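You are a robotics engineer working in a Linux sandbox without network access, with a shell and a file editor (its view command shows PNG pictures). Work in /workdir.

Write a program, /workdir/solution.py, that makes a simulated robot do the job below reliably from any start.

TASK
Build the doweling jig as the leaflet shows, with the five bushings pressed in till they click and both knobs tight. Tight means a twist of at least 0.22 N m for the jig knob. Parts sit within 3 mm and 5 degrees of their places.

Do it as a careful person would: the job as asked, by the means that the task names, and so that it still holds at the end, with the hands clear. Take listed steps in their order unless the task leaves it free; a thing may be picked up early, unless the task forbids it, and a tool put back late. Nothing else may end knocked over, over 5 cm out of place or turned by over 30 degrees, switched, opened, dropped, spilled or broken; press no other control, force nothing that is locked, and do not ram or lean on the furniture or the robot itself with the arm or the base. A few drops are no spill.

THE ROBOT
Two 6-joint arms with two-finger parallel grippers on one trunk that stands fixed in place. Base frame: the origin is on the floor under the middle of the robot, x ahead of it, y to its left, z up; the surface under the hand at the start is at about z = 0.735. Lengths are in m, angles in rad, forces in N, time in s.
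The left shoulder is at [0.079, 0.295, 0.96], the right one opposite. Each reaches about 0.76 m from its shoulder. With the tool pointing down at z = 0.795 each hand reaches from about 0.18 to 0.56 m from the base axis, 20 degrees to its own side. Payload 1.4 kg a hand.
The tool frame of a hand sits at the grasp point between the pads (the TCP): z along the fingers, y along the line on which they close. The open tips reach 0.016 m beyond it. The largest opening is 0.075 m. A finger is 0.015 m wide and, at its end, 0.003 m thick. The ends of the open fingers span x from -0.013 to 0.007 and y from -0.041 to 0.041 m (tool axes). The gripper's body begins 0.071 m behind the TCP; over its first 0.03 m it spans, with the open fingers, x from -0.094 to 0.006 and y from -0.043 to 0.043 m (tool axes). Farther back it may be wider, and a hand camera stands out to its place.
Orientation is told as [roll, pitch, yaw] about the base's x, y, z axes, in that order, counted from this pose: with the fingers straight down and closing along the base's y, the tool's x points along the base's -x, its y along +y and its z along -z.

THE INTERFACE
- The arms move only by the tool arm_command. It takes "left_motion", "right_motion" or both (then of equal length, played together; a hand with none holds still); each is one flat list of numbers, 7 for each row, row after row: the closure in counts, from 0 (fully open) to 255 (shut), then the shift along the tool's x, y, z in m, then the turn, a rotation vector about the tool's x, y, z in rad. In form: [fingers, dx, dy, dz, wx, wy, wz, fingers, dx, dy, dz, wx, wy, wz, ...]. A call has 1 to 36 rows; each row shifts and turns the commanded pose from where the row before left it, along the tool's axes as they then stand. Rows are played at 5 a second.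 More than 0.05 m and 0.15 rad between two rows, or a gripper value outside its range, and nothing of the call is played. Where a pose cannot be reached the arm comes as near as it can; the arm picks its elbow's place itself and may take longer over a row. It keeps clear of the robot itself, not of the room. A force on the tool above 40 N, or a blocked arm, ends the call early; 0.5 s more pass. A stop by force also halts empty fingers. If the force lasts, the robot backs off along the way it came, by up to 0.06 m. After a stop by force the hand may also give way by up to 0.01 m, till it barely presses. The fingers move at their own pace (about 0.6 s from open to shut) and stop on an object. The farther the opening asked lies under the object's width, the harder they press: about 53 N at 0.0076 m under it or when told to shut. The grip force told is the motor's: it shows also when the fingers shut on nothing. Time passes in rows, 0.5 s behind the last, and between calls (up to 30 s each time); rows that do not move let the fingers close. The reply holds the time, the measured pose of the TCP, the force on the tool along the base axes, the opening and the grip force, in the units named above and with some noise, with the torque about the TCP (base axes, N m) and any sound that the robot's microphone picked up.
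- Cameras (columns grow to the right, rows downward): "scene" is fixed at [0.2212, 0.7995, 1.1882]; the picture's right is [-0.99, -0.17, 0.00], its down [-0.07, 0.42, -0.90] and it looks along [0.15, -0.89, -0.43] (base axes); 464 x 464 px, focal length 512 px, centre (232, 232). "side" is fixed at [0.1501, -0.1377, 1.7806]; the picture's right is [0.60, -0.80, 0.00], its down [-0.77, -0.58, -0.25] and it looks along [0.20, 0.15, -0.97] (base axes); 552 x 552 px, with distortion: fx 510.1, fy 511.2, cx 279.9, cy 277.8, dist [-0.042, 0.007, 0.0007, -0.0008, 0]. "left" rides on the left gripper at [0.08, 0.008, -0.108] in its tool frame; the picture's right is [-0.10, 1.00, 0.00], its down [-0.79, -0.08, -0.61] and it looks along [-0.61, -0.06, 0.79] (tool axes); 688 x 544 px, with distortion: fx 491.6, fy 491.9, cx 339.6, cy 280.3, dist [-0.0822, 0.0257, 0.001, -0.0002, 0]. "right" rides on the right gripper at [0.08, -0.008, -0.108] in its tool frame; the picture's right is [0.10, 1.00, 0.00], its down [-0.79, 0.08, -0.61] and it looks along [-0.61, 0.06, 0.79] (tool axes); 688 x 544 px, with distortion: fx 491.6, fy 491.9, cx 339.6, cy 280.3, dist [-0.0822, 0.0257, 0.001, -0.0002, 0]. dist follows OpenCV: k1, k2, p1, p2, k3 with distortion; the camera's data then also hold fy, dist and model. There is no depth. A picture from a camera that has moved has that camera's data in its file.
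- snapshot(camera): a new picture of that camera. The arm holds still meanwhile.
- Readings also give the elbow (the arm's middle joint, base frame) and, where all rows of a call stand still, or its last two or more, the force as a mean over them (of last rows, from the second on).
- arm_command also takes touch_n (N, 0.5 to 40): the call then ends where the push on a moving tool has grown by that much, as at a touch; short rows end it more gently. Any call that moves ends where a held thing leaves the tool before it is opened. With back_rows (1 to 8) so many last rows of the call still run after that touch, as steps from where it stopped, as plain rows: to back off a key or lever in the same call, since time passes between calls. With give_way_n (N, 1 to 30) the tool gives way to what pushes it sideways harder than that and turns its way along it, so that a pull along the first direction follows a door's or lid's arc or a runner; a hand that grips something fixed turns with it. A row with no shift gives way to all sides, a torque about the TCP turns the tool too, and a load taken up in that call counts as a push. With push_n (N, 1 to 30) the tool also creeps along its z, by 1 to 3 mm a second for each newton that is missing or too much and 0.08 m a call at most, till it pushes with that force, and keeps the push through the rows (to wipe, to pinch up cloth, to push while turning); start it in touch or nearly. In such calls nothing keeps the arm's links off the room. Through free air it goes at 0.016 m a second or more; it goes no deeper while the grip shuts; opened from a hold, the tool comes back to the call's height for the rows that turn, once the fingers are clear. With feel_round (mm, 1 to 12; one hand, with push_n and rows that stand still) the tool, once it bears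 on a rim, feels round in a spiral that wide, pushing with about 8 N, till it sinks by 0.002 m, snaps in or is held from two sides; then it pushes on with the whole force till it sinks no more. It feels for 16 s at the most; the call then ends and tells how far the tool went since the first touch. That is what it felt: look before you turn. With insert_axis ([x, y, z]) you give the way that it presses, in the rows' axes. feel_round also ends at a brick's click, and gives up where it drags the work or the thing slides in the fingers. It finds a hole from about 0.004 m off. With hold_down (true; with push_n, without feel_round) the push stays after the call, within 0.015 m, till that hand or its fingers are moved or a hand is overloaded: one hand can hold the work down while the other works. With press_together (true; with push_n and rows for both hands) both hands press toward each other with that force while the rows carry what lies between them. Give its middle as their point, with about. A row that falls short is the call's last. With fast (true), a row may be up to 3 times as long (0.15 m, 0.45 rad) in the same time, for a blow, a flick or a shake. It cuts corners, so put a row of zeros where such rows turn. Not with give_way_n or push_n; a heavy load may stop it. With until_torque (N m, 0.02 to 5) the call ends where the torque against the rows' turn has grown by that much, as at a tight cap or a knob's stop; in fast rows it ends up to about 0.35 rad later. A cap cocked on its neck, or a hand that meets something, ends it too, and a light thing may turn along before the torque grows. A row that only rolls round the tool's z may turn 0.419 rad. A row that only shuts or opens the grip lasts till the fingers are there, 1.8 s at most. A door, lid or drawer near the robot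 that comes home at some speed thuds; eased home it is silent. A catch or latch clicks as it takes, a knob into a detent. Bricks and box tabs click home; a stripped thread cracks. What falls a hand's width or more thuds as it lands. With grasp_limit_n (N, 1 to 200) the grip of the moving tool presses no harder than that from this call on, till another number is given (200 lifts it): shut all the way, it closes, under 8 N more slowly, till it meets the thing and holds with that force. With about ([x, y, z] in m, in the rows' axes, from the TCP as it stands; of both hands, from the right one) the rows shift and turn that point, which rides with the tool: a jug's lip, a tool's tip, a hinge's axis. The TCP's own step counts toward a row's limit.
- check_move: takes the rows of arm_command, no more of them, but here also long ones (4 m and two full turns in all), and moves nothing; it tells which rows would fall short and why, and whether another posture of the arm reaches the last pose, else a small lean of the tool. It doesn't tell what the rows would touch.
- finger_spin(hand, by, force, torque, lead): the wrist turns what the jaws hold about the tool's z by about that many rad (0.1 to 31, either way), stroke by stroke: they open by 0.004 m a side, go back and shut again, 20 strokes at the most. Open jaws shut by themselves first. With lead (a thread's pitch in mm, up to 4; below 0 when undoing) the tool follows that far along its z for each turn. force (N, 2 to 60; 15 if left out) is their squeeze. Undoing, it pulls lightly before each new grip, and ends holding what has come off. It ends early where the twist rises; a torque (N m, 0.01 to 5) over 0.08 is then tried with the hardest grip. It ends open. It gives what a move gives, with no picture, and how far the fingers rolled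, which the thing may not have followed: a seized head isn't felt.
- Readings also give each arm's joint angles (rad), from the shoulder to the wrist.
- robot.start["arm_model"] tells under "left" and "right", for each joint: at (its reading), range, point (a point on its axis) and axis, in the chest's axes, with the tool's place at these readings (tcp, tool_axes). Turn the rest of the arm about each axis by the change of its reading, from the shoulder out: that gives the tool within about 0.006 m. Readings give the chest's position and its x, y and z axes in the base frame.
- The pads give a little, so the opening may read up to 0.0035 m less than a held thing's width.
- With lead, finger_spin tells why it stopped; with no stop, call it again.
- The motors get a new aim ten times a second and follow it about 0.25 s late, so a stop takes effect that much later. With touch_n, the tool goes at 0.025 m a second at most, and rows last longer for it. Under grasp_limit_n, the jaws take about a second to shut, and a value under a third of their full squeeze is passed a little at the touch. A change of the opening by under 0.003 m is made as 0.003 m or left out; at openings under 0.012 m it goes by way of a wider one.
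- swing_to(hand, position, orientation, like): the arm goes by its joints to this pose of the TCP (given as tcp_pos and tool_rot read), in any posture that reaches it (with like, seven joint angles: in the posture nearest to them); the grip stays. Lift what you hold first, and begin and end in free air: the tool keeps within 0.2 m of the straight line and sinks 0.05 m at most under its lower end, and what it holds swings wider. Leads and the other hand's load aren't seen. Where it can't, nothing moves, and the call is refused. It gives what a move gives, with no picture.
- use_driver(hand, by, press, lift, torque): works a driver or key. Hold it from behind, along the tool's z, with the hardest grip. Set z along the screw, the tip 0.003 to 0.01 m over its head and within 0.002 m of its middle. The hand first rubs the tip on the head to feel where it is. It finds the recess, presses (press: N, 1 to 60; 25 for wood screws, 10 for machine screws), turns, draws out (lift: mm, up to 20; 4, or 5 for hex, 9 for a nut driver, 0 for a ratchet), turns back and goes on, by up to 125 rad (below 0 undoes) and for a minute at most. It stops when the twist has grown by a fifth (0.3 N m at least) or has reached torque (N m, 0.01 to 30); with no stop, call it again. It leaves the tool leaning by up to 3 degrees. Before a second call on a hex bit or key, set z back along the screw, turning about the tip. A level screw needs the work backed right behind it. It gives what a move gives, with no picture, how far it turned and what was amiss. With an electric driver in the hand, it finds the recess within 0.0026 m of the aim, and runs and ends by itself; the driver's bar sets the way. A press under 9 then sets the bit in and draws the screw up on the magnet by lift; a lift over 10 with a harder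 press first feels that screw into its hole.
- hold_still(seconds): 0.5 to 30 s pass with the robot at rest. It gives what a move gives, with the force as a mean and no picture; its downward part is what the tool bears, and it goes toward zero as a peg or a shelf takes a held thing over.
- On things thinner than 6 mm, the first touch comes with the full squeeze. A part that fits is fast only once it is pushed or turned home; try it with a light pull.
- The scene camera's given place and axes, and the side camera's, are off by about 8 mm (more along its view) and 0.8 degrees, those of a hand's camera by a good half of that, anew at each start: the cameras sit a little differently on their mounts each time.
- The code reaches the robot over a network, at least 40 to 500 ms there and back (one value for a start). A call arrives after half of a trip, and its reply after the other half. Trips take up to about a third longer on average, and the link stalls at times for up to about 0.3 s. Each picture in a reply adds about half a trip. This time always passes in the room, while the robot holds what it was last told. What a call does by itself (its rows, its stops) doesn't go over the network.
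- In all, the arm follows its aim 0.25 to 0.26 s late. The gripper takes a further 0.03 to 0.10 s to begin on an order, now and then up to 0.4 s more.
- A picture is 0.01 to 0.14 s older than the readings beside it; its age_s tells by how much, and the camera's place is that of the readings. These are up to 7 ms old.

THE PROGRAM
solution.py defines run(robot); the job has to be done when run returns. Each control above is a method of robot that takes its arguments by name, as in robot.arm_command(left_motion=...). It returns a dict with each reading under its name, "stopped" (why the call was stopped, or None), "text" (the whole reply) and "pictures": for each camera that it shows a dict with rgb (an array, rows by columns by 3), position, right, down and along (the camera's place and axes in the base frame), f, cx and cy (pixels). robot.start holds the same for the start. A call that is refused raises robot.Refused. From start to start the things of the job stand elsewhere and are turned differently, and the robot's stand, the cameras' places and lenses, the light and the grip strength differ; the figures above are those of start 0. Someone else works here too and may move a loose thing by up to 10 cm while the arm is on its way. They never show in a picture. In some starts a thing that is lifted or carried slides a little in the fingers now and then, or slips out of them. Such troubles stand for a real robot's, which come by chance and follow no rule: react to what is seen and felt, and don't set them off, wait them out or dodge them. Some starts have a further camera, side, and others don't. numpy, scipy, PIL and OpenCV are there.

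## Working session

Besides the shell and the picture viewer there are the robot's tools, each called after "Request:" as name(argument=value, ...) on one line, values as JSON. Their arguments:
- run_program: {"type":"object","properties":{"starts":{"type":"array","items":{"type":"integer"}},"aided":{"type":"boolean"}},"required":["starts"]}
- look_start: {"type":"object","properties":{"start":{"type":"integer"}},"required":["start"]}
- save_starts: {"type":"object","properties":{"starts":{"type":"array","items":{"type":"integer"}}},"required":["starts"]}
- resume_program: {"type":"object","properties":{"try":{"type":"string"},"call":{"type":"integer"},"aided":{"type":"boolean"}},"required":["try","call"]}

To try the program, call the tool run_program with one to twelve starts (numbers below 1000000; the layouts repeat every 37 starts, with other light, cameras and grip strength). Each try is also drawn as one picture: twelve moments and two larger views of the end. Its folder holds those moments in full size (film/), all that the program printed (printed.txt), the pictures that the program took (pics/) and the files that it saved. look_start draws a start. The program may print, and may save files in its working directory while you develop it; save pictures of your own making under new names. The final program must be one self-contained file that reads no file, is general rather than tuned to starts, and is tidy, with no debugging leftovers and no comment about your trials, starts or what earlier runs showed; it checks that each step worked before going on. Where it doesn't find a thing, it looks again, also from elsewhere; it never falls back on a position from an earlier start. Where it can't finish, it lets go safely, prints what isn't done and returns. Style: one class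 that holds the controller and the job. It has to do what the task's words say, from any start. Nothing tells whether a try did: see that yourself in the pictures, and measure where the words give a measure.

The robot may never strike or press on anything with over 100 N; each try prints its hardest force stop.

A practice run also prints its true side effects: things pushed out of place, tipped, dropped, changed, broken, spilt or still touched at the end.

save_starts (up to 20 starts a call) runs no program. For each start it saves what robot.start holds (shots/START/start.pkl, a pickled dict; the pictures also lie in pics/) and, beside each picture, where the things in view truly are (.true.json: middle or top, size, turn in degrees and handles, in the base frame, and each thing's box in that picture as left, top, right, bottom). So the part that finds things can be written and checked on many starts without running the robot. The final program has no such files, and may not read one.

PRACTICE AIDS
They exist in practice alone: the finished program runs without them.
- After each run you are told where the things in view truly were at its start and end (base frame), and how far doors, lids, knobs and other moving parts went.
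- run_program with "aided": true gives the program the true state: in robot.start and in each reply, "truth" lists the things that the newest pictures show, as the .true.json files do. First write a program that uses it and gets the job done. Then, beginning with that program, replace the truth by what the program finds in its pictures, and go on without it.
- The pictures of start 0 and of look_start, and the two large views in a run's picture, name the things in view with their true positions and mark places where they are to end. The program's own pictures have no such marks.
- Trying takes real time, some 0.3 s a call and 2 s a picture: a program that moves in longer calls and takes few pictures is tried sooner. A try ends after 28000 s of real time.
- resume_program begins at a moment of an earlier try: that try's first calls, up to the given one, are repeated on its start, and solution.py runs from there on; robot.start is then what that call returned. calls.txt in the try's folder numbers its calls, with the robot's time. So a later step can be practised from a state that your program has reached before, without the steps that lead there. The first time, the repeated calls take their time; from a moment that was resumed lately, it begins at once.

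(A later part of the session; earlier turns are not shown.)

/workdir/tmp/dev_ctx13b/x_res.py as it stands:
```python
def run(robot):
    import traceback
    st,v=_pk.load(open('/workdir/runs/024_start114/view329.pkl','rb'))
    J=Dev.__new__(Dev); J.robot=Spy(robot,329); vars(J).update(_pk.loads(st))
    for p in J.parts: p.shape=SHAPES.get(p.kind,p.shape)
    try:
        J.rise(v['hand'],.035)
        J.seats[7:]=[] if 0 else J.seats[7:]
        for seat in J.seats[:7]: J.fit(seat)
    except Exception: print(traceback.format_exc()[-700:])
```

```bash
cd /workdir; cat dev/h_plan.py
```

```text
    # ------------------------------------------------------------ planning

    def room(self, points, slack, but=()):
        """The least room that each set of points has, beyond its slack, from the bench and the things on it.
        To the left and right of all that is known lie the low things of other benches."""
        flat, slack = points.reshape(-1, 3), np.broadcast_to(slack, points.shape[:-1]).ravel()
        inside = np.minimum(flat[:, 1] - self.span[0], self.span[1] - flat[:, 1]) + 0.06
        room = np.minimum(flat[:, 2] - TABLE, np.maximum(flat[:, 2] - TABLE - 0.045, inside))
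        near = flat[:, 0] < 0.22 + slack
        room[near] = np.minimum(room[near], distance_to(PLINTH, flat[near]) + 4 * MM)
        for part in self.parts:
            if part not in but:
                frame = self.where(part)
                near = ((flat - frame[:3, 3])**2).sum(1) < (RADIUS[part.kind] + 0.03 + slack)**2
                if near.any():
                    room[near] = np.minimum(room[near], distance_to(part.shape, local(frame, flat[near])))
        return (room - slack).reshape(points.shape[:-1]).min(-1).clip(None, 0.04)

    def postures(self, hand, tools):
        """Roughly the joint readings with the tool truly at these poses."""
        return solve_joints(hand, inverse(self.trunk(hand)) @ tools) - self.calibration[hand][:6]

    def margin(self, hand, tools):
        return joint_margin(self.postures(hand, tools), self.calibration[hand][:6])

    def rate(self, hand, tools, width, part, rise, aslant=None):
        """The cost of each pose for the hand, opened so wide: infinite where it is out of reach or something is in the
        way. The hand comes from rise above it or, to take a part, by one of its ways of retreat."""
        width = np.broadcast_to(width, tools.shape[:-2]).ravel()
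        _, first, back = np.unique(np.c_[tools.reshape(-1, 16), width].round(4) + 0.0, axis=0, return_index=True, return_inverse=True)
        way = np.repeat(tools.reshape(-1, 4, 4)[first, None], 3, 1)
        away = UP if aslant is None else retreat(way[:, :1], aslant)
        way[..., :3, 3] += 4 * MM * UP + away * np.array([[0], [min(0.02, rise / 2)], [rise]])
        postures, lean = self.postures(hand, way), np.arccos(-way[:, 0, 2, 2].clip(-1, 1))
        margin, bend = joint_margin(postures, self.calibration[hand][:6]).min(1), postures[..., 2].min(1) + ELBOW_BEND
        cost, reached = np.full(len(way), np.inf), np.flatnonzero((margin > 0.035) & (lean < 66 * DEG))
        for some in np.array_split(reached, len(reached) // 200 + 1):
            room = self.room(*hand_at(hand, way[some], width[first[some], None]), [part]).min(1)
            cost[some] = np.where(room > 0, np.maximum(1.5 - room / (2.5 * MM), 0), np.inf)
        steep = way[:, 0, 2, :3] @ self.mount[hand][:3, 3] / norm(self.mount[hand][:3, 3])
        cost += np.maximum(1.5 - 6 * margin, 0) + 0.04 / bend.clip(0.1)**4 + lean**2 + 5 * np.maximum(0.45 - steep, 0)
        for tool in (tool for who, tool in self.shunned if who == hand):
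            cost += 2 * np.exp(-(((way[:, 0] - tool) * (3, 3, 3, 25))**2).sum((1, 2)))
        return cost[back.ravel()].reshape(tools.shape[:-2])

    def allows(self, move, tools):
        """Whether the hand can bring the held part to these poses."""
        room = self.room(*hand_at(move.hand, np.array(tools), move.width + 2 * LET_GO), [move.part])
        return self.margin(move.hand, np.array(tools)).min() > 0.01 and room.min() > -7 * MM

    def taking_costs(self, hand, part, grip, frames, wanted=True):
        """For the part at each of these frames: the cost of taking it by each grip, from above and aslant."""
        usable = np.broadcast_to(wanted, grip.cost.shape)
        costs = np.full((2, len(frames), len(usable)), np.inf)
        for aslant in (0, 1)[:1 + (len(frames) == 1)]:
            tools = frames[:, None] @ grip.take[usable]
            eyes = (tools @ self.mount[hand])[..., :3, 3] + 0.03 * retreat(tools, aslant)
            blind = self.hidden(eyes.reshape(-1, 3), frames[0, :3, 3], None, part).reshape(eyes.shape[:2])
            cost = self.rate(hand, tools, grip.opening[usable], part, HOVER, aslant)
            costs[aslant][:, usable] = cost + 0.3 * aslant + 3 * blind
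        return costs + grip.cost

    def placing_costs(self, hand, part, grip, frames, rise, wanted):
        """The cost of setting the part down at each of these frames in each grip."""
        costs, wanted = np.full((len(frames), len(wanted)), np.inf), wanted & (grip.firm | (frames[0, 2, 2] < 0.5))
        costs[:, wanted] = self.rate(hand, frames[:, None] @ grip.hold[wanted], grip.width[wanted] + 2 * LET_GO, part, rise)
        if frames[0, 2, 2] > 0.9 and frames[0, 2, 3] > TABLE + 0.025:
            costs += (grip.hold[:, 0, 3] / 0.044)**2
            if part.kind == "knob":
                costs += np.isinf(np.roll(costs, 3, 0)) + 0.5 * np.isinf(np.roll(costs, 6, 0))
        return costs

    def cheapest(self, part, taking, frames, rise, onward=0.0):
        """The cheapest move of the part, in one grip, to one of the frames."""
        grip, best = rest_of(part).grip, Record(cost=np.inf)
        for hand in HANDS:
            first = taking[hand].min(0)
            total = self.placing_costs(hand, part, grip, frames, rise, np.isfinite(first)) + first + np.reshape(onward, (-1, 1))
            if total.min() < best.cost:
                goal, index = np.unravel_index(total.argmin(), total.shape)
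                best = Record(**{name: values[index] for name, values in vars(grip).items()}, part=part, hand=hand, goal=goal, stage=None)
                best.cost, best.aslant, best.roll = total.min(), taking[hand][:, index].argmin(), norm((best.take - best.hold)[2, :3])
        return best

    def free_spots(self, part):
        """Spots on the bench, well apart, that are handy and clear enough to set the part down."""
        spots = np.array([(x, y, TABLE + 0.008) for x in np.arange(0.26, 0.53, 0.015) for y in np.arange(-0.5, 0.33, 0.015)])
        spots = spots[[cv2.pointPolygonTest(self.bench_area, spot[:2], False) > 0 for spot in spots]]
        clear = np.min([distance_to(other.shape, local(self.where(other), spots)) for other in self.parts if other is not part], 0)
        rating, chosen = np.minimum(clear, 0.065) - 0.12 * np.hypot(spots[:, 0] - 0.36, 0.4 * (spots[:, 1] - part.frame[1, 3])), []
        for index in np.argsort(-rating):
            if clear[index] > 0.026 and all(norm(spots[index] - spot) > 0.05 for spot in chosen):
                chosen.append(spots[index])
        return [spot * (1, 1, 0) for spot in chosen]

    def plan_push(self, part):
        """The best way to push the part to where it is easier to take: its cost, the hand, its first pose and its shift."""
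        body, best = place(part.frame, points_on(part.shape)), (np.inf, None, None, None)
        middle = np.r_[(body.min(0) + body.max(0))[:2] / 2, TABLE + 4 * MM]
        body[:, 2] = body[:, 2].clip(TABLE + 4 * MM)
        ways = np.array([rot_z(turn * DEG)[:, 0] for turn in range(0, 360, 20)])
        tools, frames = poking(range(-60, 31, 15), (0, -20, 20, -38, 38, -48, 48, -56, 56)), np.array([shifted(part.frame, PUSH * way) for way in ways])
        onward = np.min([self.taking_costs(hand, part, rest_of(part).grip, frames).min((0, 2)) for hand in HANDS], 0)
        far = np.min([np.linalg.norm(frames[:, :2, 3] - shoulder(hand)[:2], axis=1) for hand in HANDS], 0).clip(0.55)
        for way, cost in zip(ways, np.minimum(onward, 12) + 80 * far + self.random.random(len(ways))):
            if (way[0] > 0 or middle[0] > 0.26) and self.room(np.array([body + share * PUSH * way for share in (0.5, 1)]), MM, [part]).min() > 0:
                first, shift = shifted(tools, middle + (((body - middle) @ way).min() - 0.013) * way), (PUSH + 0.008) * way
                for hand in HANDS:
                    costs = cost + self.rate(hand, first, 0, None, 0.035) + self.rate(hand, shifted(first, shift), 0, part, 0.035)
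                    best = min(best, (costs.min(), hand, first[costs.argmin()], shift), key=lambda push: push[0])
        return best

    def taking_now(self, part):
        return {hand: self.taking_costs(hand, part, rest_of(part).grip, part.frame[None])[:, 0] for hand in HANDS}

    def plan_stage(self, part, taking, way, spot, last):
        """The cheapest move of the part to a spot on the bench, to rest this way, given the cost of each grip from there on."""
        frames, body = laid_out(way, spot), points_on(part.shape)
        frames = frames[self.room(np.array([place(frame, body) + 0.012 * UP for frame in frames]), 8 * MM, [part]) > 0]
        if not len(frames):
            return Record(cost=np.inf)
        onward = np.min([(self.taking_costs(hand, part, way.grip, frames, np.isfinite(last[hand]))[0] + last[hand]).min(1)
                         for hand in HANDS], 0)
        good = np.argsort(onward)[:8]
        move = self.cheapest(part, taking, frames[good], HOVER, onward[good] + DETOUR)
        move.stage = frames[good[move.goal]] if np.isfinite(move.cost) else None
        return move

    def plan(self, parts, goals, rise):
        """The best next move to bring one of the parts to one of the goals: straight there, or first to a spot
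        on the bench where either hand can take it in a better grip, as a toppled knob should be."""
        taking = [self.taking_now(part) for part in parts]
        best = min((self.cheapest(part, costs, goals, rise, DEAR * (part.kind == "knob" and part.frame[2, 2] < 0.9))
                    for part, costs in zip(parts, taking)), key=COST)
        ways = RESTS[parts[0].kind][:2] * int(best.cost >= DEAR)
        for way, (part, costs) in product(ways, zip(parts, taking)):
            downward = rest_of(part).grip.hold[:, :3, 2] @ way.frame[2, :3] < -0.4
            handy = best.cost < 2 * DEAR or part.kind in MARKS and any(rest_of(part) is other for other in ways)
            if not (np.isfinite(list(costs.values())) & downward).any() or way is not ways[0] and handy:
                continue
            laying = np.where((part.kind in MARKS and way is not ways[0]) & (way.grip.hold[:, 2, 2] < -0.55), DEAR, np.inf)
            last = {hand: np.minimum(self.placing_costs(hand, part, way.grip, goals, rise, np.isfinite(way.grip.cost)).min(0), laying)
                    for hand in HANDS}
            for tried, spot in enumerate(self.free_spots(part)):
                if best.cost >= DEAR - 1.5 + 0.25 * tried:
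                    best = min(best, self.plan_stage(part, costs, way, spot, last), key=COST)
        return best

    def plan_aside(self, part):
        """A move to a free spot, if the part would be much harder to take once the jig is built."""
        taking, known, way, moves = self.taking_now(part), self.parts, rest_of(part), [Record(cost=np.inf)]
        self.parts = known + [new_part(seat.kind, seat.frames[0], self.bed) for seat in self.seats if not seat.done]
        if np.min(list(self.taking_now(part).values())) > max(np.min(list(taking.values())) + 1, 2.5):
            last = dict.fromkeys(HANDS, np.where(way.grip.firm, 0.0, np.inf))
            moves += [self.plan_stage(part, taking, way, spot, last) for spot in self.free_spots(part)[:4]]
        self.parts = known
        return min(moves, key=COST)
```

```bash
cd /workdir; cat dev/j_job.py; cat dev/z_dev.py; cat dev/x_res.py; cat dev/x_full.py; cat mk.sh
```

```text
    # ------------------------------------------------------------ the job

    def find_all(self):
        """Looks over the bench till the bed and all the parts are known."""
        while self.surveys < 3 and (len(self.tied) < 2 or any(self.lacking(seat.kind) for seat in self.seats)):
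            self.survey()
        if len(self.tied) < 2:
            raise Mishap("the bed was not found")
        spots = [part.frame[:2, 3] for part in self.parts if part.kind != "leaflet"]
        self.bench_area = cv2.convexHull(np.array(spots, np.float32))

    def search(self, kind, spot):
        """Looks for a part around the spot where it was last known, and then all over the bench."""
        for offset in (0, 0), (0.1, 0.1), (0.1, -0.1), (-0.1, -0.1), (-0.1, 0.1):
            if self.lacking(kind):
                views = self.look_at(np.r_[spot[:2] + offset, TABLE], 0.2)
                if views:
                    self.find_large(views, 9) if kind in FOOTPRINTS else self.find_small(views, 9, 12, 2)
        if self.lacking(kind) and self.surveys < 7:
            self.survey(9)

    def move_aside(self):
        """Moves to free spots those parts that the bar would put out of reach."""
        for part in [part for kind in (*HEADS, "washer", "knob") for part in self.loose(kind)]:
            move = self.plan_aside(part)
            if np.isfinite(move.cost):
                self.pick(move)
                self.put_down(move, move.stage)

    def fetch(self, seat):
        """Brings a part to its seat, by way of the bench where its first grip won't do."""
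        if not self.loose(seat.kind) and self.surveys < 7:
            self.survey(9)
        for _ in range(4):
            if not self.loose(seat.kind):
                raise Mishap(f"no {seat.kind} was found")
            lift = 6 * MM * (seat.kind in HEADS or seat.kind == "knob")
            goals = np.array([shifted(self.bed.frame @ frame, lift * UP) for frame in seat.frames])
            move = self.plan(self.loose(seat.kind), goals, seat.entry + 0.012 - lift)
            if not np.isfinite(move.cost):
                self.push(self.loose(seat.kind)[self.random.integers(len(self.loose(seat.kind)))])
            self.pick(move)
            if move.stage is None:
                self.insert(move, seat)
                if seat.kind == "knob":
                    self.start_knob(move, seat)
                return self.leave_seated(move, seat)
            self.put_down(move, move.stage)
        raise Mishap(f"no good grip on the {seat.kind} was found")

    def recover(self, mishap, seat):
        """Gets the hands empty and clear, and finds again what was lost; it may have dropped into the seat."""
        lost = getattr(mishap, "part", None)
        if lost and lost is not self.bed:
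            last, dropped = inverse(self.bed.frame) @ self.where(lost), lost.parent in HANDS
            self.parts = [part for part in self.parts if part is not lost]
            self.carried = None
        for hand in HANDS:
            if self.tool(hand)[2, 3] < TABLE + 0.15:
                self.relax(hand)
                self.rise(hand, 0.03 if self.margin(hand, shifted(self.tool(hand), 0.03 * UP)) > 0.03 else 0.01)
        if self.carried:
            self.put_down(self.carried, self.carried.origin)
        if lost is self.bed:
            self.loosen(self.bed, on_bench(0.06, 0.3))
            self.survey()
        elif lost:
            at_seat = lost.kind == seat.kind and norm((last - seat.frames[0])[:2, 3]) < 0.012
            if not (at_seat and dropped):
                self.search(lost.kind, place(self.bed.frame, last[:3, 3]))
            if at_seat and self.lacking(lost.kind):
                self.parts.append(lost)
                seat.part, seat.frame = lost, self.seat_frame(seat, np.argmax(seat.frames[:, :3, 0] @ last[:3, 0]))
                self.suppose_seated(seat)
                self.confirm(seat)

    def fit(self, seat):
        """Does one step of the leaflet; after a mishap it goes on from what then is the case."""
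        last, self.heard = None, ""
        for attempt in range(12):
            try:
                if last:
                    print(f"Trying again: {last}.")
                    self.recover(last, seat)
                if seat.part is None:
                    if seat.kind == "bar" and attempt < 4:
                        self.move_aside()
                    self.fetch(seat)
                if seat.kind in HEADS:
                    self.press(seat)
                if seat.kind == "knob":
                    self.screw_down(seat)
                seat.done = True
                return
            except Mishap as mishap:
                last = mishap
        raise last

    def build(self):
        try:
            self.find_all()
            for seat in self.seats:
                self.fit(seat)
        except Mishap as mishap:
            print(f"Stopped: {mishap}.")
        with suppress(Mishap):
            if self.carried:
                self.put_down(self.carried, self.carried.origin)
        for hand in HANDS:
            with suppress(Mishap):
                self.park(hand)
        undone = [seat.kind for seat in self.seats if not seat.done]
        print("Not done: " + ", ".join(undone) + "." if undone else "The jig is built.")


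def run(robot):
    JigBuilder(robot).build()


# ==== development only ====
import pickle as _pk, time as _time, os as _os, re as _re
np.set_printoptions(precision=2, suppress=True, linewidth=170)
class Spy:
    def __init__(s, robot, n=0):
        s.r=robot; s.start=robot.start; s.Refused=robot.Refused; s.n=n; s.f=open('log.pkl','wb'); s.put('start',{},robot.start); s.truth=robot.start.get('truth')
    def put(s,name,kw,o):
        o=dict(o); o['pictures']={k:{a:b for a,b in p.items() if a!='rgb'} for k,p in o.get('pictures',{}).items()}; o.pop('arm_model',None)
        _pk.dump((s.n,name,kw,o),s.f); s.f.flush()
    def __getattr__(s,name):
        def f(**kw):
            o=getattr(s.r,name)(**kw); s.n+=1; s.put(name,kw,o)
            if o.get('truth'): s.truth=o['truth']
            return o
        return f
START=int(_re.findall(r'start(\d+)',_os.getcwd())[-1]) if 'start' in _os.getcwd() else 0
_NAMES={'jig bed':'bed','jig fence':'fence','jig stop':'stop','guide bar':'bar','turned spacer':'spacer','thick jig washer':'washer','small drill bushing':'small bushing','medium drill bushing':'medium bushing','large drill bushing':'large bushing','jig knob':'knob','bushing holder':'holder'}
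_LOCKS=[]; _NOTES=open('notes.txt','w')
class Dev(JigBuilder):
    def find_bed(s,views):
        import fcntl
        if not _LOCKS: _LOCKS.append(open(f'/tmp/lock{START%3}','w')); fcntl.flock(_LOCKS[0],fcntl.LOCK_EX)
        super().find_bed(views)
    quiet=False; trace_calls=False
    def note(s,*a): print(f"[{s.robot.n} {s.reading['t']:.0f}s]",*a,file=_NOTES,flush=True)
    def call(s,control,**kw):
        r=super().call(control,**kw); extra=[l for l in s.reading['text'].split('\n') if not _re.match(r'(t:|left_|right_|chest|left joints|right joints|stops so far)',l)]
        if r or extra: s.note('  !',control,r,extra)
        s.watch()
        return r
    def sight(s,view,part,needed=0.4):
        a=s.where(part,view); t=s.true_chain(view.hand,view.joints)[0]; r=super().sight(view,part,needed); b=s.where(part,view); t2=s.true_chain(view.hand,view.joints)[0]
        if not s.quiet:
            d=twist_between(inverse(t)@a,inverse(t2)@b); s.note(f'  sight {part.kind} {r:.2f} in tool',d[:3]/MM,d[3:]/DEG)
            s.shown=(view,)
            if part.kind not in('bed','spacer') or part.parent is not s.bed and part is not s.bed or r<.7: s.draw(view)
        return r
    def draw(s,view):
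        im=view.rgb[...,::-1].copy()
        for p in s.parts:
            e=s.visible_edges(view,p)[:2]
            if len(e[0]):
                for u in trace(view,s.camera(view),s.where(p,view),*e)[1]: cv2.circle(im,tuple(int(k) for k in np.round(u).clip(-9,1e4)),0,(255,0,255),-1)
        cv2.imwrite(f'v{view.n:03d}.jpg',im[::-1,::-1],[1,93])
    def look(s,hand):
        v=super().look(hand); v.n=s.robot.n
        if not s.quiet: _pk.dump((s.state(),{k:x for k,x in vars(v).items() if k in('hand','joints','width','focal','centre','rgb','n')}),open(f'view{v.n:03d}.pkl','wb'))
        return v
    def state(s):
        return _pk.dumps({k:v for k,v in vars(s).items() if k not in('robot','reading','shown','views','close')}|{'reading':{k:v for k,v in s.reading.items() if k not in('pictures','arm_model')}})
    def checkpoint(s,tag):
        open(f'cp{s.robot.n:03d}.pkl','wb').write(s.state()); s.note('== checkpoint',tag)
    @classmethod
    def restore(c,robot,run,n):
        s=c.__new__(c); s.robot=Spy(robot,n); vars(s).update(_pk.load(open(f'/workdir/runs/{run}/cp{n:03d}.pkl','rb')))
        for p in s.parts: p.shape=SHAPES.get(p.kind,p.shape)
        if not hasattr(s,'command'): s.command={h:s.read_tool(h) for h in HANDS}
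        return s
    seen_truth={}
    def watch(s):
        pass
    def true_of(s,part):
        T=[t for t in s.robot.truth or [] if _NAMES.get(t['name'])==part.kind]
        if not T: return ''
        t=min(T,key=lambda t:norm(t['centre']-s.where(part)[:3,3])); return f"TRUE {t['centre']} y{t['yaw']} t{t['tilt']}"
    def survey(s,ways=1):
        s.quiet=True; t=_time.time()
        try: super().survey(ways)
        finally:
            s.quiet=False; s.close=s.shown=None
            while _LOCKS: _LOCKS.pop().close()
            import gc,ctypes; gc.collect(); ctypes.CDLL(None).malloc_trim(0)
        s.note('survey',round(_time.time()-t),'s real; lacking',[k for k in list(SHAPES) if s.lacking(k)])
    def look_at(s,spot,d):
        q=s.quiet; s.quiet=False; V=super().look_at(spot,d); s.quiet=q; s.note('  look_at',spot,d,[v.hand for v in V]); s.close=V; return V
    def best_sightings(s,views,spot,kinds,ways=1):
        r=super().best_sightings(views,spot,kinds,ways)
        if len(views)==1 and r and r[0].score>.2: s.note('   sightings',spot[:2],[(k.kind[:6],round(float(k.score),2)) for k in r[:3]])
        return r
    def accept(s,views,g):
        q=s.quiet; s.quiet=len(views)>1; super().accept(views,g); s.quiet=q; s.note('  found',g.kind,round(float(g.score),2),s.parts[-1].frame[:3,3]*1000)
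    def identify(s,views,kind,frames,reach):
        r=super().identify(views,kind,frames,reach); s.last_score=r.score; return r
    last_score=-1
    def plan_push(s,part):
        r=super().plan_push(part); s.note('plan_push',r[0],r[1],r[3],s.true_of(part)); return r
    def holds_fast(s,hand):
        a=s.tool(hand)[2,3]; r=super().holds_fast(hand); s.note('  pull',r,f'{(s.tool(hand)[2,3]-a)/MM:.1f}',s.reading[hand+'_force'],s.true_of(s.carried.part),[(t['centre'],t['tilt']) for t in s.robot.truth or [] if t['name']=='jig bed']); return r
    def refind(s,view,part):
        try: super().refind(view,part)
        finally: s.note('  refind',part.kind,round(float(s.last_score),2),s.true_of(part))
    def plan(s,parts,goals,rise):
        t=_time.time(); m=super().plan(parts,goals,rise)
        if np.isfinite(m.cost): s.note('plan',m.part.kind,m.hand,f'cost {m.cost:.1f} stage',m.stage is not None and m.stage[:2,3],f'lean {np.arccos(-(s.where(m.part)@m.take)[2,2])/DEG:.0f}>{np.arccos(-m.hold[2,2])/DEG:.0f} roll {m.roll/DEG:.0f} aslant {m.aslant} {_time.time()-t:.0f}s')
        return m
    def plan_aside(s,part):
        t=_time.time(); m=super().plan_aside(part)
        if np.isfinite(m.cost): s.note('aside',part.kind,m.hand,f'{m.cost:.1f}',part.frame[:2,3],m.stage[:2,3],f'{_time.time()-t:.0f}s')
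        return m
    def pick(s,m):
        try: super().pick(m)
        finally: s.note('  picked',m.part.kind,f"width {s.reading[m.hand+'_gripper_width']/MM:.1f}/{m.width/MM:.0f}",s.reading[m.hand+'_grasp_force'])
    bias=0
    def feed(s,m,goal,entry,end,*a):
        n=s.robot.n; e=twist_between(goal,s.where(m.part)); b=np.zeros(3)
        if s.bias and not a and not hasattr(m,'biased'):
            m.biased=1; b=s.bias*MM*rot_z(s.random.uniform(0,7))[:,0]; goal=shifted(goal,b); s.settle(m.hand,shifted(goal,(entry+2*MM)*UP)@inverse(m.part.frame),.6*MM,1.5*MM)
        s.track=[]; s.tracked=(m,goal); h=super().feed(m,goal,entry,end,*a); s.tracked=None; e2=twist_between(goal,s.where(m.part))
        s.note(f'  feed {s.robot.n-n} calls from',e[:3]/MM,e[3:]/DEG,'to',e2[:3]/MM,s.reading[m.hand+'_force'],s.true_of(m.part))
        s.note('   track',m.part.kind,'bias',b[:2]/MM,' '.join(s.track)); return h
    tracked=None
    def play(s,rows,rest=1,**o):
        r=super().play(rows,rest,**o)
        if s.tracked:
            m,goal=s.tracked; ends=leading_points(m.part.kind); d=(place(s.where(m.part),ends)-place(goal,ends))/MM
            s.track.append(f"S({d[:,0].mean():.1f},{d[:,1].mean():.1f}){d[:,2].max():.1f}" if len(rows[m.hand])>6 else f"{d[:,2].max():.1f}")
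        return r
    def stroke(s,hand,axis,angle,piece,force,limit):
        r=super().stroke(hand,axis,angle,piece,force,limit); s.note(f'  stroke {r[0]/DEG:.0f}/{angle/DEG:.0f} F{force}',r[1],[(t['centre'][2],t['yaw']) for t in s.robot.truth or [] if t['name']=='jig bed' or t['name']=='jig knob' and t['centre'][2]>.8]); return r
    def lean_on(s,hand,tools,point,force,rest=2,**o):
        r=super().lean_on(hand,tools,point,force,rest,**o)
        if s.closure[hand]==255 and s.reading[hand+'_gripper_width']<0.01: s.note('  press',force,s.reading[hand+'_force'],(s.tool(hand)-tools[0])[:3,3]/MM,f'lean {np.arccos(-tools[0][2,2])/DEG:.0f}')
        return r
    def fit(s,seat):
        if not seat.done: s.checkpoint(seat.kind); super().fit(seat)
    def find_all(s):
        if s.bench_area is None: super().find_all()
    def recover(s,m,seat):
        s.note('MISHAP',m); super().recover(m,seat)
    def check_hold(s,m):
        g=m.grasp; q=s.quiet; v=super().check_hold(m)
        if m.grasp is not g: t=twist_between(g,m.grasp); s.note('  SLID',t[:3]/MM,t[3:]/DEG,s.true_of(m.part))
        return v
def run(robot):
    import traceback
    J=Dev.restore(robot,'027_start180',172)
    try:
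        for seat in J.seats[:6]: J.fit(seat)
    except Exception: print(traceback.format_exc()[-700:])
def run(robot):
    import traceback
    J=Dev(Spy(robot))
    try: J.build()
    except Exception: print(traceback.format_exc()[-700:])
    
#!/bin/bash
# mk.sh [x_name]: core + dev helpers + experiment
cd /workdir; cat dev/[a-m]_*.py dev/z_dev.py dev/$1.py > solution.py; python3 -m py_compile solution.py
```

```bash
cd /workdir; cat dev/i_act.py
```

```text
    # ------------------------------------------------------------ handling parts

    def held_by(self, hand):
        return [part for part in self.parts if part.parent == hand]

    def refind(self, view, part):
        """Fits a part that should lie before the hand anew, if enough of it is in view. Raises a Mishap unless it lies about as was believed."""
        if self.visible_edges(view, part)[2] < 0.25:
            return
        self.parts.remove(part)
        view.unexplained = self.unexplained(view)
        way = rest_of(part)
        centre = place(part.frame, local(way.frame, TABLE * UP))
        turns = np.arange(-3, 4) * 2 * DEG if part.kind in FOOTPRINTS else way.turns
        found = self.identify([view], part.kind, [turned(part.frame, centre, turn) for turn in turns], 0.011)
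        if found.score < (SURE if part.kind in MARKS else FAINT):
            raise Lost(part, f"the {part.kind} is not where it was")
        self.parts.append(part)
        change = twist_between(part.frame, found.frame)
        part.frame = found.frame
        if part.kind in FOOTPRINTS:
            part.frame = part.frame @ pose((-change[:3] @ part.frame[:3, 0], 0, 0))
            if not self.fit_lengthwise(view, part):
                raise Lost(part, f"the {part.kind} does not end where it did")
        self.forget(part, on_bench(1.5 * MM, min(3 * DEG, MM / RADIUS[part.kind]) * (len(turns) > 1)))
        if self.sight(view, part, 0.3) > 0.5 and self.turn_over(view, part):
            raise Mishap(f"the {part.kind} lies the other way up")
        if abs(change[5]) > 9 * DEG and part.kind != "knob":
            raise Mishap(f"the {part.kind} has turned")

    def pick(self, move):
        """Takes the part as planned and lifts it."""
        part, hand = move.part, move.hand

        def aim(back):
            tool = self.where(part) @ move.take
            return shifted(tool, back * retreat(tool, move.aslant))

        self.shunned.append((hand, aim(0)))
        self.set_jaws(hand, move.opening + 0.014)
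        self.go_to(hand, aim(HOVER))
        self.settle(hand, aim(0.03), 5 * MM, 6 * MM)
        self.refind(self.look(hand), part)
        if self.margin(hand, aim(0)) < 0.005:
            raise Mishap(f"the {part.kind} is out of reach in this grip")
        self.set_jaws(hand, move.opening)
        if not (self.settle(hand, aim(0.025), 2 * MM, 5 * MM) and self.settle(hand, aim(0.008), MM, 3 * MM)
                and self.settle(hand, aim(0), MM, MM, step=3 * MM)):
            raise Mishap(f"the hand did not get to the {part.kind}")
        squeeze = move.width - self.work_jaws(hand, 0)
        if not move.least < squeeze < 4.5 * MM:
            self.work_jaws(hand, move.opening)
            raise Lost(part, f"the fingers did not get the {part.kind} squarely")
        self.shunned.pop()
        self.carried, move.origin = move, part.frame
        nominal, tool = inverse(move.hold), self.tool(hand)
        move.grasp = shifted(nominal, (local(tool, part.frame[:3, 3]) - nominal[:3, 3]) * (1, 0, 1))
        part.parent, part.frame = hand, move.grasp
        self.forget(part, HOLD_SPREADS[0])
        self.steer(hand, [shifted(tool, 0.008 * UP + back * retreat(tool, move.aslant)) for back in (0, HOVER)], 0.025, rest=0)

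    def push(self, part):
        """Pushes a part that no hand can take a little way along the bench, with the shut fingertips."""
        cost, hand, first, shift = self.plan_push(part)
        if np.isfinite(cost):
            self.shunned.append((hand, first))
            first = shifted(first, -part.frame[:3, 3])
            self.set_jaws(hand, 0.035)
            self.go_to(hand, shifted(first, part.frame[:3, 3] + 0.035 * UP))
            self.work_jaws(hand, 0.035)
            self.refind(self.look(hand), part)
            self.work_jaws(hand, 0)
            first = shifted(first, part.frame[:3, 3])
            if self.settle(hand, shifted(first, 0.025 * UP), 2 * MM, 4 * MM) and self.settle(hand, first, 1.5 * MM, 1.5 * MM, step=5 * MM):
                self.steer(hand, [shifted(first, shift)], 3 * MM)
                part.frame = shifted(part.frame, 0.8 * shift)
        raise Lost(part, f"no hand could bring the {part.kind} from where it lay")

    def check_hold(self, move):
        """Looks at the held part; it counts as slid in the fingers if that explains the picture clearly better.
        Returns the view."""
        part, hand = move.part, move.hand
        if self.reading[hand + "_gripper_width"] < move.width - 6 * MM:
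            raise Lost(part, f"the {part.kind} slipped out")
        view = self.look(hand)
        before, best = self.memory(), (-1,)
        for slid, spread in enumerate(HOLD_SPREADS):
            if best[0] < 0.8 - 0.06 * slid:
                self.recall(before)
                part.frame = move.grasp
                self.forget(part, spread + np.repeat([0, 0.2 * move.roll], 3))
                best = max(best, (max(self.sight(view, part, 0.4), 0.35) - 0.08 * slid, slid, self.memory()), key=lambda fit: fit[0])
        self.recall(best[2])
        if part.kind in FOOTPRINTS:
            self.fit_lengthwise(view, part)
        if best[1]:
            move.grasp = part.frame
        return view

    def see_jig(self, view):
        """Corrects the place of the bed and of what stands on it, as this hand sees them."""
        self.loosen(self.bed, np.array([0.6 * MM, 0.6 * MM, 0, 0, 0, 0.3 * DEG]))
        if self.sight(view, self.bed, 0.7) < 0.7:
            doubt = self.doubt.copy()
            self.loosen(self.bed, np.array([6 * MM, 6 * MM, 0, 0, 0, 3 * DEG]))
            share = self.sight(view, self.bed, 0.6)
            if share < 0.6:
                self.doubt = doubt
            if share < 0.4 and len(self.visible_edges(view, self.bed)[0]) > 60:
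                raise Lost(self.bed, "the bed is not where it was")
        for seat in self.seats:
            if seat.done and seat.kind in ("stop", "spacer", "bar"):
                self.sight(view, seat.part, 0.6)

    def look_past(self, move, view, tool):
        """Sees the jig from where, beside this pose, the held bar hides it least."""
        def shown(beside):
            supposed = Record(**{**vars(view), "joints": self.joints_for(move.hand, beside)})
            return sum(len(self.visible_edges(supposed, seat.part)[0]) for seat in self.seats if seat.kind == "spacer")

        besides = [shifted(tool, self.bed.frame[:3, :3] @ (x, y, 0.015)) for x in (0, -0.04, 0.04, -0.08, 0.08) for y in (-0.05, 0.05)]
        besides = [beside for beside in besides if np.isfinite(self.rate(move.hand, beside[None], OPEN, move.part, 0))]
        if besides:
            self.steer(move.hand, [max(besides, key=shown)], 0.025, rest=2)
            self.see_jig(self.check_hold(move))
            self.steer(move.hand, [tool], 0.025)

    def feed(self, move, goal, entry, end, sweeps=5):
        """Lets the held part down toward its goal in short, soft steps. Where it catches, it is swept lightly across
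        the spot, each time another way. Returns how far above and how far beside its goal it is left."""
        part, hand = move.part, move.hand
        ends, width = leading_points(part.kind) * (goal[2, 2] > 0.7), self.reading[hand + "_gripper_width"]
        idle = solve_joints(hand, self.command[hand]) - self.joints(hand)

        def aim(offset, force=0 * UP, turn=0.0):
            frame = twisted(goal, centre + np.r_[offset, 0, 0, turn])
            return chain(hand, self.loaded(hand, frame @ inverse(part.frame), place(frame, ends).mean(0), force) + idle)[0]

        centre, depth, tried, stopped = np.zeros(6), np.inf, 0, None
        for left in range(70, -1, -1):
            offsets = place(self.where(part), ends) - place(goal, ends)
            height, aside = offsets[:, 2].max(), np.hypot(offsets[:, 0], offsets[:, 1]).max()
            caught, slid = height > depth + 3.5 * MM, abs(self.reading[hand + "_gripper_width"] - width) > MM
            if height < end or caught and (tried == sweeps or height < end + 2 * MM) or slid or stopped or not left:
                return height, aside
            if height < entry - 3 * MM:
                centre = (centre + np.r_[offsets[:, :2].mean(0), 0, 0, 0, twist_between(goal, self.where(part))[5]]) / 2
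            if caught:
                way, turn = rot_z(1.95 * left)[:, 0], self.random.normal(0, 0.5 * MM / RADIUS[part.kind]) * (len(ends) > 1)
                push = (2.5 + 0.4 * tried * (height < entry - 3 * MM)) * -UP
                aims = 3 * [aim((height + 2.5 * MM) * UP - SWEEP * way, turn=turn)] + 2 * [aim(height * UP - SWEEP * way, push, turn)]
                aims += [aim(height * UP + share * SWEEP * way, push + 0.3 * norm(push) * way, turn) for share in np.linspace(-1, 1, 5)]
                depth, tried = height - 5 * MM, tried + 1
            else:
                depth = max(min(depth, height) - (3 if height > entry - 2 * MM else 6) * MM, end - 4 * MM)
                aims, tried = [aim(depth * UP)], tried * (height > entry - 3 * MM)
            stopped = self.play({hand: self.rows(hand, aims, 0.03)})

    def let_go(self, move):
        self.relax(move.hand)
        self.carried = None
        self.work_jaws(move.hand, move.width + 2 * LET_GO)

    def rise(self, hand, height=0.03):
        self.steer(hand, [shifted(self.tool(hand), height * UP)], rest=0)

    def put_down(self, move, goal):
        """Sets the held part down on the bench; one that has slid too far to be set straight is left to tip over."""
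        part, hand = move.part, move.hand

        def aim(above):
            if not self.allows(move, [goal @ inverse(part.frame)]):
                part.frame = inverse(move.hold)
            return shifted(goal, above * UP) @ inverse(part.frame)

        self.travel(hand, aim(0.03))
        self.check_hold(move)
        with suppress(Mishap):
            self.settle(hand, aim(0.008), 2 * MM, 3 * MM, place(part.frame, leading_points(part.kind)))
        self.feed(move, goal, 0.003, MM, 0)
        self.let_go(move)
        part.parent, part.frame = None, goal
        self.forget(part, on_bench(3 * MM, 5 * DEG))
        self.rise(hand, HOVER)

    def seat_frame(self, seat, index):
        """Where the part belongs, in the bed's frame; a bushing's hole goes with the bar."""
        frame = seat.frames[index].copy()
        if seat.kind in HEADS:
            bar = next(part for part in self.parts if part.kind == "bar")
            frame[:2, 3] = place(bar.frame, (frame[0, 3] * np.sign(bar.frame[0, 0]), 0, 0))[:2]
        return frame

    def insert(self, move, seat):
        """Brings the held part over its seat and feeds it onto its pegs or stud, or into its hole."""
        part, hand = move.part, move.hand
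        ends, end = leading_points(part.kind), seat.proud + (3 if part.kind in HEADS else 1.5) * MM
        enough = seat.entry - 5 * MM if part.kind in HEADS else end + 2.5 * MM

        def goal():
            return self.bed.frame @ self.seat_frame(seat, move.goal)

        def aim(above):
            return shifted(goal(), (seat.entry + above) * UP) @ inverse(part.frame)

        self.travel(hand, aim(0.022))
        for _ in range(5):
            self.settle(hand, aim(0.01), 3 * MM, 4 * MM)
            view = self.check_hold(move)
            self.look_past(move, view, aim(0.01)) if part.kind == "bar" else self.see_jig(view)
            if not self.allows(move, [aim(0), aim(end - seat.entry)]):
                break
            self.settle(hand, aim(0.003), 1.2 * MM, 2 * MM, place(part.frame, ends))
            self.see_jig(self.check_hold(move))
            self.settle(hand, aim(0.002), 0.6 * MM, 1.5 * MM, place(part.frame, ends))
            height, aside = self.feed(move, goal(), seat.entry, end)
            if height < enough and aside < 4.5 * MM:
                return
            self.relax(hand)
            self.steer(hand, [aim(0.01)], 0.008)
            self.loosen(self.bed, np.array([2 * MM, 2 * MM, 0, 0, 0, DEG]))
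        self.shunned.append((hand, aim(end - seat.entry)))
        raise Mishap(f"the {part.kind} would not go to its place")

    def suppose_seated(self, seat, raised=0.0):
        """From now on the seat's part counts as resting there unfastened, or as caught so much higher and askew."""
        part = seat.part
        part.parent, part.frame = self.bed, shifted(seat.frame, (seat.proud + raised) * UP)
        spread = (1.5, 1.5, 3, 5, 5, 0.2) if raised else (0.4, 0.4, 2, 0.05, 0.05, 20 if seat.kind == "knob" else 0.2)
        self.forget(part, np.repeat([MM, DEG], 3) * spread)

    def is_seated(self, view, seat):
        """Whether the view shows the seat's part down in its place; a bushing only has to be in its hole."""
        self.see_jig(view)
        for raised in (0, 7 * MM)[:1 + (seat.kind in HEADS)]:
            self.suppose_seated(seat, raised)
            if self.sight(view, seat.part, 0.55) > 0.55:
                return seat.part.frame[2, 3] < seat.frame[2, 3] + seat.proud + (11 if seat.kind in HEADS else 3.5) * MM
        self.suppose_seated(seat)
        return False

    def leave_seated(self, move, seat):
        """Lets the part go, and sees that it stays at its seat."""
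        hand = move.hand
        self.let_go(move)
        seat.part, seat.frame = move.part, self.seat_frame(seat, move.goal)
        self.suppose_seated(seat)
        if seat.kind == "knob":
            self.work_jaws(hand, 0.05)
        seen = self.is_seated(self.look(hand), seat)
        self.rise(hand, max(seat.entry + 0.012, 0.035))
        self.confirm(seat, seen)

    def confirm(self, seat, seen=False):
        """Makes sure, by more looks if need be, that the seat's part is there."""
        part = seat.part
        for _ in range(3):
            for view in [] if seen else self.look_at(place(self.where(part), (0, 0, 0.01)), 0.08):
                seen = self.is_seated(view, seat)
                self.shunned.append((view.hand, self.tool(view.hand)))
        if not seen:
            seat.part = None
            raise Lost(part, f"the {part.kind} did not stay at its place")
        if not seat.proud:
            part.frame[2, 3] = seat.frame[2, 3]
            self.forget(part, np.repeat([MM, DEG], 3) * (0.4, 0.4, 0.1, 0.05, 0.02, 0.2))

    # ------------------------------------------------------------ pressing and screwing

    def lean_on(self, hand, tools, point, force, rest=2, **options):
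        """Goes through these poses while pressing down on the point."""
        aims = [chain(hand, self.bearing_down(hand, tool, point, force))[0] for tool in tools]
        return self.play({hand: self.rows(hand, aims, 0.03)}, rest, **options)

    def press(self, seat):
        """Presses the bushing in with the shut fingertips, harder and harder, till it clicks."""
        part = seat.part

        def top():
            return place(self.where(part), (0, 0, HEAD * MM))

        tools, options = shifted(poking((0, -8, 8, -14, 14, -20, 20, -28, 28), (0, -15, 15, -28, 28)), top()), []
        for hand in HANDS:
            way, far = abs(solve_joints(hand, tools) - self.joints(hand)).max(1), max(norm((top() - shoulder(hand))[:2]) - 0.5, 0)
            costs = self.rate(hand, tools, 0, part, 0.03) + 4 * (1 + tools[:, 2, 2]) + 2 * abs(tools[:, 2, 1]) + 0.3 * way + 10 * far
            options += [(costs[index], hand, index) for index in np.flatnonzero(np.isfinite(costs))]
        for _, hand, index in sorted(options):
            if joint_margin(self.bearing_down(hand, tools[index], top(), 38)) > 0.02:
                break
        else:
            raise Mishap(f"no hand can press the {part.kind}")
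        offset, tip = shifted(tools[index], -top()), local(tools[index], top())
        self.shunned.append((hand, tools[index]))
        self.set_jaws(hand, 0.035)
        self.go_to(hand, shifted(offset, top() + 0.02 * UP))
        self.is_seated(self.look(hand), seat)
        self.set_jaws(hand, 0)
        self.play({hand: []}, rest=2)
        self.settle(hand, shifted(offset, top() + 0.005 * UP), MM, 2 * MM, [tip], 0.008)
        self.steer(hand, [shifted(offset, top() - 0.002 * UP)], 3 * MM)
        start = self.tool(hand)
        for force in (8, 16, 22, 27, 31, 35, 38) * int(place(start, tip)[2] < top()[2] + 6 * MM):
            stopped = self.lean_on(hand, [start], place(start, tip), force)
            if self.clicked() or stopped and "blocked" not in stopped or norm((place(self.tool(hand), tip) - top())[:2]) > 7 * MM:
                break
        self.play({hand: self.rows(hand, [self.as_read(hand, shifted(start, up * UP)) for up in (0, 0.025)], 0.03)}, rest=0)
        if not self.clicked():
            self.confirm(seat)
            raise Mishap(f"the {part.kind} did not click")
        self.shunned.pop()
        part.frame = seat.frame.copy()

    def clicked(self):
        return "snap" in self.heard or "click" in self.heard

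    def free_arc(self, hand, part, tools):
        """For poses that follow each other around the knob: the costs along the arc from each, for half a turn."""
        costs = self.rate(hand, tools, 0.05, part, 0.01)
        return costs[..., (np.arange(tools.shape[-3])[:, None] + np.arange(31)) % tools.shape[-3]]

    def best_stroke(self, part):
        """The hand, its first pose in the knob's frame and the angle for the best way to turn the knob."""
        frame, best = pose(self.where(part)[:3, 3]), (0.0,)
        holds = np.array([pose(axes=rot_z(-step * ARC_STEP)) for step in range(60)]) @ KNOB_HOLDS[:, None]
        for hand in HANDS:
            costs = self.free_arc(hand, part, frame @ holds)
            worth = np.arange(31) / (1 + 0.5 * costs.cumsum(-1) / np.arange(1, 32) + 0.15 * np.maximum.accumulate(costs, -1))
            lean, first, steps = np.unravel_index(worth.argmax(), worth.shape)
            if worth.max() > best[0]:
                best = worth.max(), hand, holds[lean, first], steps * ARC_STEP
        if not best[0]:
            raise Mishap("no hand can turn the knob")
        return best[1:]

    def stroke(self, hand, axis, angle, piece, force, limit):
        """Turns the gripped knob clockwise, piece by piece, pressing on it so that the bed stays put.
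        Returns how far it went, and the twists that were felt; it stops at the limit."""
        start, twists, done = self.tool(hand), [], 0.0
        force = min(force, SHOULDER_TORQUE / norm((axis - shoulder(hand))[:2]))
        if force:
            self.lean_on(hand, [start], axis, force, rest=0)
        while done < angle - DEG and (not twists or twists[-1] < limit):
            angles = np.linspace(done, min(done + piece, angle), int(np.ceil(min(piece, angle - done) / (7.5 * DEG))) + 1)[1:]
            guard = {"until_torque": 0.2} if piece > 10 * DEG else {}
            stopped = self.lean_on(hand, [turned(start, axis, -a) for a in angles], axis, force, **guard)
            twists.append(limit if stopped and "torque" in stopped else self.reading[hand + "_torque"][2])
            done = angle if stopped else angles[-1]
        self.relax(hand)
        return wrap(heading(start[:3, 1]) - heading(self.tool(hand)[:3, 1]) - np.pi / 2) + np.pi / 2, twists

    def start_knob(self, move, seat):
        """Gives the knob, still in the grip it came in, its first turn, and tries by a light pull whether the thread
        has taken; if not, it is set on anew."""
        part, hand = move.part, move.hand
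        for left in range(2, -1, -1):
            axis = self.where(part)[:3, 3]
            costs = self.free_arc(hand, part, np.array([turned(self.tool(hand), axis, -step * ARC_STEP) for step in range(60)]))[0]
            self.stroke(hand, axis, np.isfinite(costs[1:].cumsum()).sum() * ARC_STEP, np.pi, 4, 0.3)
            if self.holds_fast(hand):
                break
            if not left:
                raise Mishap("the knob's thread did not take")
            self.rise(hand, 0.015)
            self.insert(move, seat)
        move.goal = np.argmax(seat.frames[:, :3, 0] @ self.bed.frame[:3, :3].T @ self.where(part)[:3, 0])

    def holds_fast(self, hand):
        """Whether what the hand grips withstands a light pull."""
        before = self.tool(hand)
        self.steer(hand, [shifted(before, 0.012 * UP)], 4 * MM)
        return self.tool(hand)[2, 3] < before[2, 3] + 4.5 * MM

    def see_knob(self, hand, part):
        view = self.look(hand)
        self.see_jig(view)
        self.loosen(part, (0, 0, MM, 0, 0, 20 * DEG))
        return self.sight(view, part, 0.5)

    def screw_down(self, seat):
        """Runs the knob down its stud stroke by stroke, and tightens it."""
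        part, seated = seat.part, seat.frames[0, 2, 3]
        hand, hold, angle = self.best_stroke(part)
        self.set_jaws(hand, 0.05)
        self.go_to(hand, shifted(hold, self.where(part)[:3, 3] + 0.025 * UP))
        self.see_knob(hand, part)
        drag, snug, total, tightenings = [0.03], False, 0.0, 0
        while total < 20 * np.pi and tightenings < 3:
            axis = self.where(part)[:3, 3]
            self.settle(hand, shifted(hold, axis), 2 * MM, 2 * MM)
            if self.work_jaws(hand, 0) < 0.033:
                self.work_jaws(hand, 0.05)
                self.rise(hand)
                self.confirm(seat, self.see_knob(hand, part) > 0.45)
                raise Mishap("the fingers missed the knob")
            near, idle = part.frame[2, 3] < seated + 2.3 * MM, np.median(drag)
            if snug:
                went, twists = self.stroke(hand, axis, min(angle, 45 * DEG), 3 * DEG, 22, idle + TIGHT)
            else:
                went, twists = self.stroke(hand, axis, angle, 45 * DEG if near else np.pi, 12 * near, idle + 0.2)
                drag += twists
            tight = snug and max(twists) > idle + (TIGHT if not tightenings else 0.7 * TIGHT)
            tightenings += snug and max(twists) > idle + 0.2
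            snug, before, total = max(twists) >= idle + 0.2, total, total + max(went, 10 * DEG)
            part.frame = twisted(part.frame, np.array([0, 0, -PITCH * went / (2 * np.pi), 0, 0, -went]))
            part.frame[2, 3] = max(part.frame[2, 3], seated)
            self.work_jaws(hand, 0.05)
            if snug or total // (3 * np.pi) > before // (3 * np.pi):
                self.see_knob(hand, part)
            if tight:
                self.rise(hand)
                if part.frame[2, 3] > seated + 2.5 * MM:
                    raise Mishap("the knob jammed before it was down")
                return
            back = [shifted(turned(hold, np.zeros(3), -a), self.where(part)[:3, 3]) for a in np.linspace(went, 0, 2 + int(went / 0.3))[1:]]
            self.play({hand: self.rows(hand, [self.as_read(hand, tool) for tool in back], fast=True)}, fast=True)
        self.rise(hand)
        raise Mishap("the knob did not get tight")
```

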